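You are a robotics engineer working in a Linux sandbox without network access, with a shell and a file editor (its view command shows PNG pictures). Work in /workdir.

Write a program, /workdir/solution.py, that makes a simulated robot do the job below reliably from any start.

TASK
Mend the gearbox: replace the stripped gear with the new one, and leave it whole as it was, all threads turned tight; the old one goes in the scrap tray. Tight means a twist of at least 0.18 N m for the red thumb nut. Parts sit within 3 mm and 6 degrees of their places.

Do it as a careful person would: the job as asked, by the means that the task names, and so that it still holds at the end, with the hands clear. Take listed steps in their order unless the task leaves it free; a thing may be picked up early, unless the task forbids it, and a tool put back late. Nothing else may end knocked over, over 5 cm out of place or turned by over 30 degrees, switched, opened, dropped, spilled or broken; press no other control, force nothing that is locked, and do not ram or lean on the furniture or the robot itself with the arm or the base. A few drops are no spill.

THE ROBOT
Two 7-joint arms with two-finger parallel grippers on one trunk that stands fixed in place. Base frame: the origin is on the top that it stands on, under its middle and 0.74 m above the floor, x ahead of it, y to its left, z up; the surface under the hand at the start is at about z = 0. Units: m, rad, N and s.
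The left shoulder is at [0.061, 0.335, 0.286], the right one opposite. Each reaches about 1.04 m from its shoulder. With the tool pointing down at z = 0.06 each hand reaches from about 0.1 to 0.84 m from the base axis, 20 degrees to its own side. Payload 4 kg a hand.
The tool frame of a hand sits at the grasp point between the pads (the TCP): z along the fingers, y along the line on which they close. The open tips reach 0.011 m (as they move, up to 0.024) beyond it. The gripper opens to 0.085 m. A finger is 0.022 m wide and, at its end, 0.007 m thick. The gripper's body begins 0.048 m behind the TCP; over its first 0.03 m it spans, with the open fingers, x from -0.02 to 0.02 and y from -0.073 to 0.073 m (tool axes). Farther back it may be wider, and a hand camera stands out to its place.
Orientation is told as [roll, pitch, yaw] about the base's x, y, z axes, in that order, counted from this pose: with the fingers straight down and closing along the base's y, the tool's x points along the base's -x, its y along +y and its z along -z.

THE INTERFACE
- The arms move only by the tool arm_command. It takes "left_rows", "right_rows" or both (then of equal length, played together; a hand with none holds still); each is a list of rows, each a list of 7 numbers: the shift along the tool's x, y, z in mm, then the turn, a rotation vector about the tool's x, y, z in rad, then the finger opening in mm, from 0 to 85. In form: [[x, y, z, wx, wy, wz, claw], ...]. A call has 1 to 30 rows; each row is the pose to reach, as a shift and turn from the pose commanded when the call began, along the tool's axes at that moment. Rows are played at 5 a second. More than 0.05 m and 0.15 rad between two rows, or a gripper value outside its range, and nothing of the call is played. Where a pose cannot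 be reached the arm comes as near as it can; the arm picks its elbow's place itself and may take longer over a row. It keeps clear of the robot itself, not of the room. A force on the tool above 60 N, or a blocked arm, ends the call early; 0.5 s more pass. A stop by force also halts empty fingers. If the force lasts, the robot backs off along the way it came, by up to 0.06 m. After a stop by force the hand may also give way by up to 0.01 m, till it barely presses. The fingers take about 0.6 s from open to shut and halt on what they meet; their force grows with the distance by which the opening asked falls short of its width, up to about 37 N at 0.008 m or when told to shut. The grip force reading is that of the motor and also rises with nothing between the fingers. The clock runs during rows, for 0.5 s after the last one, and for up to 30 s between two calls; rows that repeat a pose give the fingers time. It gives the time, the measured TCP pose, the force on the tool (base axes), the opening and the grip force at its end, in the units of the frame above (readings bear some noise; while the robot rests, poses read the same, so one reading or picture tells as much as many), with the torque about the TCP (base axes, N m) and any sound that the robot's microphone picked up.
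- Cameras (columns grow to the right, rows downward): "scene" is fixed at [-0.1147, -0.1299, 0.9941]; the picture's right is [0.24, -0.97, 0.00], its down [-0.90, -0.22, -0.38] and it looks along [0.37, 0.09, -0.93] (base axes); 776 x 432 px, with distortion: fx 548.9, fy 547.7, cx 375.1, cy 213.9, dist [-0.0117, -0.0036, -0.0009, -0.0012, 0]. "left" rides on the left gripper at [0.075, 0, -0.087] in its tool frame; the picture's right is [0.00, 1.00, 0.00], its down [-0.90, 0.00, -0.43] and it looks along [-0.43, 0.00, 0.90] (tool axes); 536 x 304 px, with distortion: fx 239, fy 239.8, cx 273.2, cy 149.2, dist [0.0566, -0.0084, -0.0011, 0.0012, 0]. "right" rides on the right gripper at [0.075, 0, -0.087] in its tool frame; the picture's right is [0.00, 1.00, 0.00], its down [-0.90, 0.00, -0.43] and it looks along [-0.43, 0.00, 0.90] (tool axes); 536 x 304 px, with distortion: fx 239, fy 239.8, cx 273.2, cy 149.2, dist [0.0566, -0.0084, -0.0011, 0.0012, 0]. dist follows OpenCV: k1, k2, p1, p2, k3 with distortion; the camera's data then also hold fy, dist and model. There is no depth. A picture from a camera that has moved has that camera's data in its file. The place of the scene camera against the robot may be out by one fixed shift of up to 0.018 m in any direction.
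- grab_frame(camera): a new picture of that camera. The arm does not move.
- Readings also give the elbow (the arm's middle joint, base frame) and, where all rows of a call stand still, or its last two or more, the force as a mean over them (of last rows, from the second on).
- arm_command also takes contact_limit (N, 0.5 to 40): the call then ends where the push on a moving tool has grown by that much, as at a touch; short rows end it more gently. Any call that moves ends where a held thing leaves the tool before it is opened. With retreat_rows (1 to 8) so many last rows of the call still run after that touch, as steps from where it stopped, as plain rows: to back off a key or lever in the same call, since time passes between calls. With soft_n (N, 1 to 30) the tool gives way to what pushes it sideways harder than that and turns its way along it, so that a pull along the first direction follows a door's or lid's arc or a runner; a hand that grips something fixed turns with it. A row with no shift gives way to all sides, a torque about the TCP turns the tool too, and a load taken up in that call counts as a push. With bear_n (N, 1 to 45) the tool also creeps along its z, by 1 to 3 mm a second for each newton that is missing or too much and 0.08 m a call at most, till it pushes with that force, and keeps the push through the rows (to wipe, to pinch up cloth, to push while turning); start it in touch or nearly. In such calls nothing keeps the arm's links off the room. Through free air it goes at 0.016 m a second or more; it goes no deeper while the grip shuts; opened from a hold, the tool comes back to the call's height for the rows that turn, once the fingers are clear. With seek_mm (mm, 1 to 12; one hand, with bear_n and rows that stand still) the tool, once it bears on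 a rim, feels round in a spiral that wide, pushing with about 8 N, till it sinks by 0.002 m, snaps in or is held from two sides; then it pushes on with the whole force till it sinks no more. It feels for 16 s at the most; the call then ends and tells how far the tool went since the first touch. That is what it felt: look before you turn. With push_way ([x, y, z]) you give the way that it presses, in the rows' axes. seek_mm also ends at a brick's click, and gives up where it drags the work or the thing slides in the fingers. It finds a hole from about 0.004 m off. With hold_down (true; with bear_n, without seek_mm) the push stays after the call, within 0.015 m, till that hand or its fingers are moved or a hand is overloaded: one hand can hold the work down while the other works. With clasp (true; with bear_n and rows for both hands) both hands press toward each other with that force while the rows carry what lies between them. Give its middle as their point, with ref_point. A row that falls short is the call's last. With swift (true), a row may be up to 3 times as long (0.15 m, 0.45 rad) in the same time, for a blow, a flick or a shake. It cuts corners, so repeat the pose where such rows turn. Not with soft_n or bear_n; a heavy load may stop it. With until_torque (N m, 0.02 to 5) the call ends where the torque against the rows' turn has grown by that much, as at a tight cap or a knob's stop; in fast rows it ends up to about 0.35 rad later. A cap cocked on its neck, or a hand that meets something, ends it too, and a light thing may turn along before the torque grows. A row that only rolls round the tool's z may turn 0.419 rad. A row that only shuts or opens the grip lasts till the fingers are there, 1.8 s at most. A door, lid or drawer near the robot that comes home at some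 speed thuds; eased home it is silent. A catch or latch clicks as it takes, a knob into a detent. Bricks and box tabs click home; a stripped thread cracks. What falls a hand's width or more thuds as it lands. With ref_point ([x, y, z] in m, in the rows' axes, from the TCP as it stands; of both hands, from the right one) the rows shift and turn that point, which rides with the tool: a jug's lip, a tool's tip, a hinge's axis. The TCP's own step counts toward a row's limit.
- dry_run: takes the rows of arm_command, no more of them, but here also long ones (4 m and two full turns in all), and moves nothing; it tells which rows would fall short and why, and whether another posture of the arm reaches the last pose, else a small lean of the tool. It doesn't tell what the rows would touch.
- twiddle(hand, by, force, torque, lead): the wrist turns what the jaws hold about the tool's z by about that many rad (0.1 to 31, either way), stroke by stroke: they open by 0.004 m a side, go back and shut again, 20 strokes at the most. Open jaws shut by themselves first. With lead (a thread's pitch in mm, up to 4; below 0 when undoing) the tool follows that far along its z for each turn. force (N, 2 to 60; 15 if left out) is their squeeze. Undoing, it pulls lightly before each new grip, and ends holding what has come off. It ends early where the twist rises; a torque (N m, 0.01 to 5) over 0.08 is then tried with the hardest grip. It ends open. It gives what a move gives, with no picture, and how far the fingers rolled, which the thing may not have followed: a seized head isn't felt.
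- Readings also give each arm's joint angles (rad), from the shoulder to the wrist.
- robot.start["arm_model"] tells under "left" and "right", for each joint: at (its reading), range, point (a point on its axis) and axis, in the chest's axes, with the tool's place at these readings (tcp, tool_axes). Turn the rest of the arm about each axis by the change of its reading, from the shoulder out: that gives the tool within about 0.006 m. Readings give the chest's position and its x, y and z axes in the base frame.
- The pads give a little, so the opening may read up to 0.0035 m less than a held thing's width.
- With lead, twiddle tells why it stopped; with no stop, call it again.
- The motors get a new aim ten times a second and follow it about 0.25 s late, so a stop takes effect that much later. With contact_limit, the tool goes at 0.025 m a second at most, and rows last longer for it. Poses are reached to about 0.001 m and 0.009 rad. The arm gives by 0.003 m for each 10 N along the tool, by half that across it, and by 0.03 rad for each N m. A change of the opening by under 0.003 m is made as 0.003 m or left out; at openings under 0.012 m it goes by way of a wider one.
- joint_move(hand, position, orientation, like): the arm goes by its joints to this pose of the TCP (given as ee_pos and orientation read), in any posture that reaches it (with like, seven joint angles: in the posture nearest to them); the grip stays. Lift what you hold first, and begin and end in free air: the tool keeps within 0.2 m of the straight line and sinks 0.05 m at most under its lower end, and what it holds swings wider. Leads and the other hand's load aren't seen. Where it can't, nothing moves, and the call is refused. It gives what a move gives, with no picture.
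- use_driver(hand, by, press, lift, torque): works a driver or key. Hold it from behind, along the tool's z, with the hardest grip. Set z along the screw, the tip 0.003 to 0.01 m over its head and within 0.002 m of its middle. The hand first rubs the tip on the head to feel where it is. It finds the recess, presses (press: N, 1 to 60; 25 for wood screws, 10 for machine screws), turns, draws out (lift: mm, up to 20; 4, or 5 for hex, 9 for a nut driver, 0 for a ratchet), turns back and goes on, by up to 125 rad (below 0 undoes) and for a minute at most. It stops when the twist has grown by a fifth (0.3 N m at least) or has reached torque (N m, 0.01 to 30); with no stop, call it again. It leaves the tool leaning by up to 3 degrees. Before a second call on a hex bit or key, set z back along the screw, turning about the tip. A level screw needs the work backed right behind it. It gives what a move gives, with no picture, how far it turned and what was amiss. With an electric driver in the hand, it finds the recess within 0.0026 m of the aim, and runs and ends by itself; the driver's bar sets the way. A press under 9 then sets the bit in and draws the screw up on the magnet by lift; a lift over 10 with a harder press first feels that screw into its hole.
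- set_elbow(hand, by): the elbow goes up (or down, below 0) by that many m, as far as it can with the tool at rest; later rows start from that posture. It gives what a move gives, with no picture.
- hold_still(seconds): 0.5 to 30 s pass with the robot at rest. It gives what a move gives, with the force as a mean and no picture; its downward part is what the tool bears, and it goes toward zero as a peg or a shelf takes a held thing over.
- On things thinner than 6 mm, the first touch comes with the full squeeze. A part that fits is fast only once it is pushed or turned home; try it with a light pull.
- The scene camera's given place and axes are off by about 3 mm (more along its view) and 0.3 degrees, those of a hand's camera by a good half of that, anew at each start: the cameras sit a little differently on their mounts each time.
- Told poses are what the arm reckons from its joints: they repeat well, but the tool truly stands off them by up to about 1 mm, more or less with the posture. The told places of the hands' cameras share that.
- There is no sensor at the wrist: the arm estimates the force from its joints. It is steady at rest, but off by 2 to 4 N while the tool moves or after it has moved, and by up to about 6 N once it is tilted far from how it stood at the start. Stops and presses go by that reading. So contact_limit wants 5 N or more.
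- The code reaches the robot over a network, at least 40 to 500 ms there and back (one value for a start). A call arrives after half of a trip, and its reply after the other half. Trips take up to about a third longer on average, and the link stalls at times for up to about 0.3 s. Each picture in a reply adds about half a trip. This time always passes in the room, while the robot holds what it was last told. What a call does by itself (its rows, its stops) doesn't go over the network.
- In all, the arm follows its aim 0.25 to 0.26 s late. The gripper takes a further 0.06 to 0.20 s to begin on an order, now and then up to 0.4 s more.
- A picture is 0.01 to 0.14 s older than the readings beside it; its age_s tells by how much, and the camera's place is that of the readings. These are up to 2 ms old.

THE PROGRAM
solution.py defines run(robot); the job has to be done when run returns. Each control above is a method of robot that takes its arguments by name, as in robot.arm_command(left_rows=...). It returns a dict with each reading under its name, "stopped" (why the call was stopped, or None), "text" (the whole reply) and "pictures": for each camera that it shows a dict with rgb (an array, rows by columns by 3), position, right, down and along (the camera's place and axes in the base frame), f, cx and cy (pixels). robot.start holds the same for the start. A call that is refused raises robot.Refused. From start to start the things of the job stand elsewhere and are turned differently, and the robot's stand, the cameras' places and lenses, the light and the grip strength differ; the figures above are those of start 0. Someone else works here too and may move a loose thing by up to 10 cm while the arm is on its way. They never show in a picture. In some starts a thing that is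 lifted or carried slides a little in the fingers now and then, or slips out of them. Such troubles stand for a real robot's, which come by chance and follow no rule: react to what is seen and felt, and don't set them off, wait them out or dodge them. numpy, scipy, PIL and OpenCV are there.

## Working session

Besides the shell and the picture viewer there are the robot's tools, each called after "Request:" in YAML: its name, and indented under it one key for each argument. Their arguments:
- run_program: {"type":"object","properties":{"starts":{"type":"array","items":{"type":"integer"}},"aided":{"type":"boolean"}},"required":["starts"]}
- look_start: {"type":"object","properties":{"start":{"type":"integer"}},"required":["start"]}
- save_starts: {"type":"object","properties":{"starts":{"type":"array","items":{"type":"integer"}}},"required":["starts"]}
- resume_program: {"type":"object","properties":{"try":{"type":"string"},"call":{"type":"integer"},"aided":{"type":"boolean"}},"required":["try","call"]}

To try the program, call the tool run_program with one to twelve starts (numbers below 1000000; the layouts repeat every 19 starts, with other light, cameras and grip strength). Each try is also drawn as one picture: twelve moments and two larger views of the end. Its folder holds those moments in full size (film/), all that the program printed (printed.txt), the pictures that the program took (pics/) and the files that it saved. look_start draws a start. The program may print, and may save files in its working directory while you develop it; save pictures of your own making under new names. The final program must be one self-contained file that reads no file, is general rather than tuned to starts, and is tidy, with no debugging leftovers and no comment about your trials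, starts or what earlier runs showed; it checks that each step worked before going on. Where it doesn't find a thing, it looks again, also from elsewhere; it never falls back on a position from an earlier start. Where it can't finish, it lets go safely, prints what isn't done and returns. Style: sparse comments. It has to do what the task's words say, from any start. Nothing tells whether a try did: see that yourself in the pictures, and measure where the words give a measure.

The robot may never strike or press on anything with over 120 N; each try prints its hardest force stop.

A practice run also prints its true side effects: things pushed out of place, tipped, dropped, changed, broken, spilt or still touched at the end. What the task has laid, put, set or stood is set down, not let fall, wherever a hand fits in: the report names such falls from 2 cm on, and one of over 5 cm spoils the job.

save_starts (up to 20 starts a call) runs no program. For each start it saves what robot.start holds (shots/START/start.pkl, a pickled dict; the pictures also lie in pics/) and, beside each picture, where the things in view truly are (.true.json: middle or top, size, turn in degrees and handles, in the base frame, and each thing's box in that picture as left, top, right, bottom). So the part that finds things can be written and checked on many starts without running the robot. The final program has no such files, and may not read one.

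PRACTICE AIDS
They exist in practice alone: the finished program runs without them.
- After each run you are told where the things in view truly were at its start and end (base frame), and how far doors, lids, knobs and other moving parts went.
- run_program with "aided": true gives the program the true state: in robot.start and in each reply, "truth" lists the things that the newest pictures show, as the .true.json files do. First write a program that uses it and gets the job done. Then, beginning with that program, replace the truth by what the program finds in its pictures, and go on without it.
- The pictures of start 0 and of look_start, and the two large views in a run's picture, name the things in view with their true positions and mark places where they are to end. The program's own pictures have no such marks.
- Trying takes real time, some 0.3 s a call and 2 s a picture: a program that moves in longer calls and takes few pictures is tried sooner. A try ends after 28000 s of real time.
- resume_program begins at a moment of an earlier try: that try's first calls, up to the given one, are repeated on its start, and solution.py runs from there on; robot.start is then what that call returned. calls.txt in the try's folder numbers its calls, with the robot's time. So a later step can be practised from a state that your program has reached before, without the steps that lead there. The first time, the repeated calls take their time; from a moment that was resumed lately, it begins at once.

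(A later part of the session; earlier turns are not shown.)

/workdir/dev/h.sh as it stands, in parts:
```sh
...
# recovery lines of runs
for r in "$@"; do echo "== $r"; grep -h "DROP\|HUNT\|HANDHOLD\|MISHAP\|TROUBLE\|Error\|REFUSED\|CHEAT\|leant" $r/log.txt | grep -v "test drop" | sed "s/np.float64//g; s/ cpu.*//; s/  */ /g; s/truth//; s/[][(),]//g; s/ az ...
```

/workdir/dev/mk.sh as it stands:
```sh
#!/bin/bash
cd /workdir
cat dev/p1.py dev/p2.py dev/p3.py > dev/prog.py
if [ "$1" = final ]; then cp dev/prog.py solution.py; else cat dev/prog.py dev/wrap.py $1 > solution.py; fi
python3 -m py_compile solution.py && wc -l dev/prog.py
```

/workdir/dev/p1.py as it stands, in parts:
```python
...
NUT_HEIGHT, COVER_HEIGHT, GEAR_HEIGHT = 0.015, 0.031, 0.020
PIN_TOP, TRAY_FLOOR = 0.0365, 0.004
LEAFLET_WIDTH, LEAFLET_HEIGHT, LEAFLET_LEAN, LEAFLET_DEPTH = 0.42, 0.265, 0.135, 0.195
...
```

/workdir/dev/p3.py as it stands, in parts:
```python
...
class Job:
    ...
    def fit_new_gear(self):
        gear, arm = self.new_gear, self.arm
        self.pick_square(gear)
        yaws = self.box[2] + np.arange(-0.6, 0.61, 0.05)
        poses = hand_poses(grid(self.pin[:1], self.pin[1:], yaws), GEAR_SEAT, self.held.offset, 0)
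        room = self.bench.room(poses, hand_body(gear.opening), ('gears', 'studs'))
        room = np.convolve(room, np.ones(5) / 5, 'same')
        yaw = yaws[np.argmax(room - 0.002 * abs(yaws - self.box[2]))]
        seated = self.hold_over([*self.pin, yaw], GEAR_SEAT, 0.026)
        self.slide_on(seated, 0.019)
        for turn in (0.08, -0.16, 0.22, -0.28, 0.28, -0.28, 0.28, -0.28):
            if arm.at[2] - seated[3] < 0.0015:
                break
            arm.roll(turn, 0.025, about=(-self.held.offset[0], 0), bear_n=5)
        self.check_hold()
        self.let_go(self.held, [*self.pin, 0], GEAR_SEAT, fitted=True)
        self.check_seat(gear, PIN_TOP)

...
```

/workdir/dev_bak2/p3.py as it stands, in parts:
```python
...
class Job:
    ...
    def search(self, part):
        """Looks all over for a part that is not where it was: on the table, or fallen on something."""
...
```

```bash
cd /workdir; grep -A75 'pick new gear' runs/047_start10/log.txt | sed 's/np.float64//g' | cut -c1-200 | head -62; echo; grep -A22 'CHEAT slid' runs/047_start2/log.txt | cut -c1-200
```

```text
[210 390] pick new gear -> None (array([ 0.1664,  0.1388,  2.0628,  0.0366, -0.13  ]), 0.0152) cpu 0.7
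[211 390] free_place new gear -> [ 0.115 -0.04   2.618]  cpu 0.3
[217 397] travel [ 0.1177 -0.0416  2.618   0.0818 -0.13  ] top 0.097 elbow [0.0491, 0.0989, 0.6369] j [-0.457, 0.787, -0.384]
[218 401]   cmd {'contact_limit': 6} [0.1181, -0.0412, 0.0365] 2.618 f [-0.3, 1.4, -0.1] tz 0.07 w 0.0152 stopped in row 17 (left hand): the force on the tool changed by as much as was asked; the comm
[218 401] lower 0.036723461017971554 -> -0.00022346101797155599  cpu 0.0
[221 404] let_go new gear [ 0.115 -0.04   2.618] 0.0 -> None [('new gea', [0.116, -0.04, 0.01], 175.0, 0), ('gearbox', [0.191, 0.065, 0.016], 0.0, 0), ('red thu', [0.1, -0.1, 0.008], -111.0, 0), ('red
[221 404] put_down [ 0.115 -0.04   2.618] 0.0 -> None  cpu 0.1
[224 406] travel [ 0.115  -0.04    2.6264  0.0805  0.    ] top 0.080 elbow [0.0241, 0.1162, 0.647] j [-0.408, 0.625, -0.499]
[225 406]   fit pale z 0.0070 [ 0.1148 -0.0393  2.618 ] score 1.62 moved [-0.2  0.7] [('new gea', [-1.2, 0.7], 0.01, 175.0, 0)]
[227 410]   cmd {'contact_limit': 10} [0.1147, -0.0394, 0.0351] 2.629 f [0.5, -0.5, 0.9] tz 0.11 w 0.028 
[227 410] lower 0.0355 -> -0.0003999999999999976  cpu 0.0
[228 411] pick new gear -> None (array([ 0.1147, -0.0393,  2.6277,  0.0353,  0.    ]), 0.0148) cpu 0.1
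[231 417]   cmd {'contact_limit': 10} [0.1897, -0.0842, 0.0818] 1.574 f [-1.1, 1.9, 0.5] tz 0.16 w 0.0148 
[231 417] lower 0.08149999999999999 -> 0.0003000000000000086  cpu 0.0
[231 417] travel [ 0.1897 -0.084   1.5732  0.0815  0.    ] top 0.086 elbow [0.111, 0.1001, 0.6339] j [-0.145, 0.688, 0.44]
[232 417]   fit dark z 0.0663 [ 0.1898 -0.0835  1.574 ] score 0.72 moved [0.1 0.7] [('new gea', [-0.2, 0.5], 0.057, 115.0, 0)]
[233 418] hold_over [(0.18968160874958823), (-0.08398007287461136), (1.5731989158950546)] 0.014 0.026 -> [ 0.1897 -0.0847  1.5732  0.0495  0.    ] [ 0.0007  0.     -0.0355] cpu 0.2
[234 420]   cmd {'contact_limit': 8} [0.1898, -0.0848, 0.071] 1.574 f [-0.6, 1.1, -0.4] tz 0.19 w 0.0148 stopped in row 4 (left hand): the force on the tool changed by as much as was asked; the comman
[235 422]   cmd {'contact_limit': 8} [0.1893, -0.0846, 0.0565] 1.574 f [0.0, 1.6, 1.1] tz 0.2 w 0.0148 stopped in row 8 (left hand): the force on the tool changed by as much as was asked; the commande
[236 423]   cmd {'contact_limit': 8} [0.1893, -0.0847, 0.0561] 1.574 f [0.1, 1.1, 0.8] tz 0.2 w 0.0148 stopped in row 3 (left hand): the force on the tool changed by as much as was asked; the commande
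[236 423] lower 0.049499999999999995 -> 0.006600000000000002  cpu 0.0
[236 423] slide_on [ 0.1897 -0.0847  1.5732  0.0495  0.    ] 0.019 -> None  cpu 0.0
[236 423] CHEAT no twist
[236 423] CHEAT no twist
[236 423] CHEAT no twist
[236 423] CHEAT no twist
[236 423] CHEAT no twist
[236 423] CHEAT no twist
[236 423] CHEAT no twist
[236 423] CHEAT no twist
[239 426] let_go new gear [(0.18968160874958823), (-0.08398007287461136), 0] 0.014 -> None [('new gea', [0.19, -0.085, 0.031], 114.0, 3), ('gearbox', [0.191, 0.065, 0.016], 0.0, 0), ('red thu', [0.1, 
[242 430]   cmd {'contact_limit': 6} [0.1898, -0.0833, 0.0652] 1.565 f [-0.8, 0.3, 0.8] tz 0.07 w 0.0 stopped in row 11 (left hand): the force on the tool changed by as much as was asked; the commande
[243 432]   cmd {'contact_limit': 6} [0.1897, -0.0835, 0.0652] 1.565 f [-0.2, 0.7, 0.1] tz 0.04 w 0.0 stopped in row 3 (left hand): the force on the tool changed by as much as was asked; the commanded
[243 432] lower 0.0605 -> 0.004699999999999996  cpu 0.0
[244 433] MISHAP the new gear stands proud
[246 434] travel [ 0.1897 -0.084   1.8732  0.0992  0.    ] top 0.099 elbow [0.099, 0.1072, 0.6408] j [-0.175, 0.749, 0.168]
[247 438]   cmd {'contact_limit': 10} [0.1898, -0.0838, 0.0537] 1.871 f [-1.0, 1.3, 2.7] tz 0.14 w 0.028 
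[247 438] lower 0.05419999999999999 -> -0.0004999999999999935  cpu 0.0
[248 439] pick new gear -> None (array([ 0.1897, -0.0841,  1.8718,  0.054 ,  0.    ]), 0.016) cpu 0.0
[251 443]   cmd {'contact_limit': 10} [0.1896, -0.0839, 0.0812] 1.579 f [-1.5, 1.9, 1.0] tz 0.07 w 0.0156 
[251 443] lower 0.08149999999999999 -> -0.0002999999999999947  cpu 0.0
[251 443] travel [ 0.1897 -0.084   1.5732  0.0815  0.    ] top 0.086 elbow [0.1139, 0.0991, 0.6339] j [-0.119, 0.693, 0.407]
[252 443]   fit dark z 0.0657 [ 0.19   -0.0823  1.579 ] score 0.77 moved [0.4 1.6] [('new gea', [0.0, 1.7], 0.058, 98.0, 1)]
[253 444] hold_over [(0.18968160874958823), (-0.08398007287461136), (1.5731989158950546)] 0.014 0.026 -> [ 0.1897 -0.0856  1.5732  0.0495  0.    ] [ 0.0016  0.     -0.0355] cpu 0.0
[254 446]   cmd {'contact_limit': 8} [0.1894, -0.0851, 0.0694] 1.571 f [0.0, 1.5, 0.0] tz -0.02 w 0.0156 stopped in row 5 (left hand): the force on the tool changed by as much as was asked; the comman
[255 447]   cmd {'contact_limit': 8} [0.1892, -0.0852, 0.069] 1.571 f [-1.5, 2.0, 0.7] tz 0.02 w 0.0156 stopped in row 3 (left hand): the force on the tool changed by as much as was asked; the command
[255 447] lower 0.049499999999999995 -> 0.01950000000000001  cpu 0.0
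[256 451]   cmd {'bear_n': 8, 'seek_mm': 3} [0.1895, -0.084, 0.054] 1.572 f [-0.4, 0.9, 2.2] tz 0.08 w 0.0156 the left tool went since the first touch: [0.0001, 0.0009, -0.0149] | stopped in row 3 (le
[256 451] slide_on [ 0.1897 -0.0856  1.5732  0.0495  0.    ] 0.019 -> None  cpu 0.0
[257 453]   cmd {'bear_n': 5} [0.1895, -0.0839, 0.053] 1.494 f [-0.9, 2.6, 3.3] tz 0.08 w 0.0156 
[258 455]   cmd {'bear_n': 5} [0.1895, -0.0841, 0.0471] 1.654 f [-0.6, 0.9, 2.9] tz 0.06 w 0.0156 
[261 458] let_go new gear [(0.18968160874958823), (-0.08398007287461136), 0] 0.014 -> None [('new gea', [0.19, -0.084, 0.024], 102.0, 0), ('gearbox', [0.191, 0.065, 0.016], 0.0, 0), ('red thu', [0.1, 
[264 462]   cmd {'contact_limit': 6} [0.1896, -0.0839, 0.062] 1.656 f [-0.9, 2.4, 1.9] tz 0.13 w 0.0 stopped in row 9 (left hand): the force on the tool changed by as much as was asked; the commanded 
[265 464]   cmd {'contact_limit': 6} [0.1896, -0.0841, 0.062] 1.655 f [-1.6, 2.2, 1.6] tz 0.15 w 0.0 stopped in row 2 (left hand): the force on the tool changed by as much as was asked; the commanded 
[265 464] lower 0.0605 -> 0.0015000000000000013  cpu 0.0
[268 469] travel [0.19   0.065  3.1416 0.0755 0.    ] top 0.086 elbow [0.0791, 0.152, 0.6669] j [-0.471, 0.476, -0.599]
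[269 469]   fit dark z 0.0310 [0.1901 0.0654 3.1444] score 1.15 moved [0.1 0.4] [('gearbox', [-0.9, 0.4], 0.016, 0.0, 0)]
[271 474]   cmd {'contact_limit': 10} [0.1906, 0.0652, 0.0306] -3.142 f [-1.7, 1.0, 0.2] tz 0.16 w 0.07 
[271 474] lower 0.0305 -> 9.99999999999994e-05  cpu 0.0
[272 475] pick cover -> None (array([0.1904, 0.0653, 3.1423, 0.0306, 0.    ]), 0.0548) cpu 0.8
[275 479] CHEAT slid cover
[278 487]   cmd {'contact_limit': 10} [0.19, -0.0948, 0.092] 1.574 f [-0.2, 1.8, 0.8] tz 0.2 w 0.0548 

[223 487] CHEAT slid cover
[226 494]   cmd {'contact_limit': 10} [0.1904, -0.0954, 0.0914] 1.569 f [0.9, -0.6, -0.5] tz 0.05 w 0.0553 
[226 494] lower 0.0925 -> -0.0011000000000000038  cpu 0.0
[226 494] travel [ 0.1905 -0.0952  1.5706  0.0925  0.    ] top 0.107 elbow [0.098, 0.0949, 0.633] j [-0.192, 0.749, 0.478]
[227 494]   fit dark z 0.0919 [ 0.1935 -0.0948  1.569 ] score 0.26 moved [3.1 0.6] [('gearbox', [3.5, 1.2], 0.07, -90.0, 0)]
[227 494] MISHAP the cover has slid in the fingers
[229 496] free_place cover -> [ 0.28   -0.01    1.8326]  cpu 0.5
[230 500] travel [ 0.28   -0.01    1.8326  0.0852  0.    ] top 0.112 elbow [0.1433, 0.1241, 0.643] j [-0.26, 0.667, 0.569]
[231 505]   cmd {'contact_limit': 6} [0.2804, -0.0097, 0.0377] 1.831 f [0.7, -0.4, 0.3] tz 0.05 w 0.0553 stopped in row 19 (left hand): the force on the tool changed by as much as was asked; the comma
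[232 506]   cmd {'contact_limit': 6} [0.2805, -0.0102, 0.0376] 1.831 f [0.1, 0.5, 0.6] tz 0.04 w 0.0553 stopped in row 2 (left hand): the force on the tool changed by as much as was asked; the command
[232 506] lower 0.0305 -> 0.007100000000000002  cpu 0.0
[232 506] MISHAP something is in the way of the cover
[234 508] free_place cover -> [0.175  0.065  2.8798]  cpu 0.6
[236 514] travel [0.175  0.065  2.8798 0.0852 0.    ] top 0.085 elbow [0.058, 0.1599, 0.6709] j [-0.48, 0.508, -0.375]
[237 519]   cmd {'contact_limit': 6} [0.1743, 0.0653, 0.0376] 2.879 f [0.0, 0.1, -0.8] tz 0.08 w 0.0548 stopped in row 18 (left hand): the force on the tool changed by as much as was asked; the comman
[238 520]   cmd {'contact_limit': 6} [0.1746, 0.065, 0.0376] 2.879 f [0.2, 0.2, -1.4] tz 0.09 w 0.0548 stopped in row 2 (left hand): the force on the tool changed by as much as was asked; the commande
[238 520] lower 0.0305 -> 0.007100000000000002  cpu 0.0
[241 523] let_go cover [0.175  0.065  2.8798] 0.0 -> None [('new gea', [0.19, -0.085, 0.024], -109.0, 0), ('gearbox', [0.175, 0.065, 0.016], -15.0, 0), ('red thu', [0.099, -0.1, 0.008], -110.0, 0), ('
[241 523] put_down [0.175  0.065  2.8798] 0.0 -> None  cpu 0.3
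[244 532] travel [0.175  0.065  0.3735 0.1337 0.    ] top 0.134 elbow [0.123, 0.245, 0.6931] j [0.087, 0.654, 1.511]
[247 537] travel [0.175  0.065  1.9735 0.1337 0.    ] top 0.134 elbow [0.0941, 0.2339, 0.694] j [-0.058, 0.649, 0.068]
[250 543] travel [0.175  0.065  3.5735 0.1337 0.    ] top 0.134 elbow [0.0651, 0.2218, 0.692] j [-0.194, 0.656, -1.363]
[251 543] HUNT near cover [0.1752 0.0649 0.0157] lean 0 az -98 score 0.91 truth [([0.175, 0.065, 0.016], -15.0, 0)] err [ 0.2 -0.1 -0.3] cpu 4.9
```

```bash
cd /workdir; python3 - <<'E'
import re,glob,collections,numpy as np
d=collections.defaultdict(list)
for f in sorted(glob.glob('runs/0[34]*/log.txt')):
    for l in open(f):
        m=re.search(r'\] lower (0\.0605|0\.067|0\.082\d*|0\.0819\d*) -> (\S+)',l)
        if m: d[round(float(m[1]),4)].append(round(float(m[2])*1000,1))
for k,v in d.items(): print(k,len(v),sorted(collections.Counter(v).items()))
E
```

```text
0.0605 36 [(0.6, 1), (0.7, 1), (0.8, 1), (0.9, 1), (1.0, 2), (1.1, 4), (1.2, 1), (1.3, 5), (1.4, 7), (1.5, 5), (1.6, 6), (1.7, 1), (4.7, 1)]
0.067 33 [(-0.9, 1), (-0.8, 1), (-0.7, 3), (-0.5, 1), (-0.3, 4), (-0.2, 3), (-0.1, 5), (0.0, 9), (0.1, 4), (0.2, 2)]
0.082 56 [(-1.0, 1), (-0.6, 6), (-0.5, 2), (-0.4, 3), (-0.3, 4), (-0.2, 6), (-0.1, 12), (0.0, 11), (0.1, 8), (0.2, 3)]
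0.0825 1 [(0.0, 1)]
0.0821 1 [(-0.8, 1)]
```

```bash
cd /workdir; grep -n PIN_TOP dev/p?.py; sed -i 's/PIN_TOP, TRAY_FLOOR = 0.0365, 0.004/PIN_TOP, TRAY_FLOOR = 0.0375, 0.004/' dev/p1.py; sed -i 's/self.slide_on(seated, 0.019)/self.slide_on(seated, 0.015)/' dev/p3.py; python3 - <<'E'
import re,glob,collections,numpy as np
# margins of other thresholds over the logs
W=collections.defaultdict(list); S=collections.defaultdict(list); L=collections.defaultdict(list)
for f in sorted(glob.glob('runs/03[3-9]*/log.txt')+glob.glob('runs/04*/log.txt')):
    for l in open(f):
        m=re.search(r'\] pick (.*?) (?:[-\d.]+ )?-> None \(array\(.*\), ([\d.]+)\)',l)
        if m: W[m[1]].append(float(m[2]))
        m=re.search(r'fit (\w+) z ([\d.]+) .* score ([-\d.]+)',l)
        if m: S[m[1],round(float(m[2]),2)].append(float(m[3]))
for k,v in W.items(): print(k,len(v),np.percentile(v,[0,5,50,95,100]))
for k,v in sorted(S.items()): print(k,len(v),np.round(np.percentile(v,[0,2,5,10,50,100]),2))
E
```

```text
dev/p1.py:22:PIN_TOP, TRAY_FLOOR = 0.0365, 0.004
dev/p3.py:815:        self.check_seat(gear, PIN_TOP)
cover 106 [0.0547 0.0547 0.0549 0.0553 0.0554]
stripped gear 38 [0.0148   0.015185 0.01595  0.0161   0.0161  ]
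new gear 62 [0.0148   0.01481  0.0156   0.016095 0.0161  ]
first nut 29 [0.0251 0.0252 0.0256 0.026  0.0261]
second nut 37 [0.0251 0.0251 0.0256 0.026  0.026 ]
('brown', 0.01) 24 [1.28 1.28 1.29 1.3  1.36 1.48]
('dark', 0.03) 63 [0.09 0.37 0.76 0.81 1.13 1.31]
('dark', 0.07) 33 [0.65 0.68 0.69 0.69 0.77 0.94]
('dark', 0.09) 39 [0.26 0.28 0.32 0.33 0.65 0.82]
('pale', 0.01) 106 [0.31 1.09 1.23 1.39 1.53 1.74]
('red', 0.01) 67 [0.   0.6  0.62 0.63 0.69 0.93]
('red', 0.06) 336 [0.54 0.57 0.62 0.66 0.78 2.35]
('red', 0.08) 57 [0.4  0.41 0.42 0.44 0.54 0.67]
('table', 0.0) 42 [0.82 0.82 0.83 0.84 1.02 1.6 ]
('yellow', 0.02) 103 [0.5  0.59 0.71 0.77 0.91 1.04]
```

```bash
cd /workdir; dev/mk.sh final; awk 'length>120' solution.py | wc -l; python3 -m pyflakes solution.py 2>&1 | head; mkdir -p dev_bak5; cp dev/p1.py dev/p2.py dev/p3.py dev/wrap.py dev_bak5/; md5sum solution.py
```

```text
1543 dev/prog.py
0
python3.13: No module named pyflakes
377cefbb6c5a35a5f12bbbfd8bbce5d6  solution.py
```

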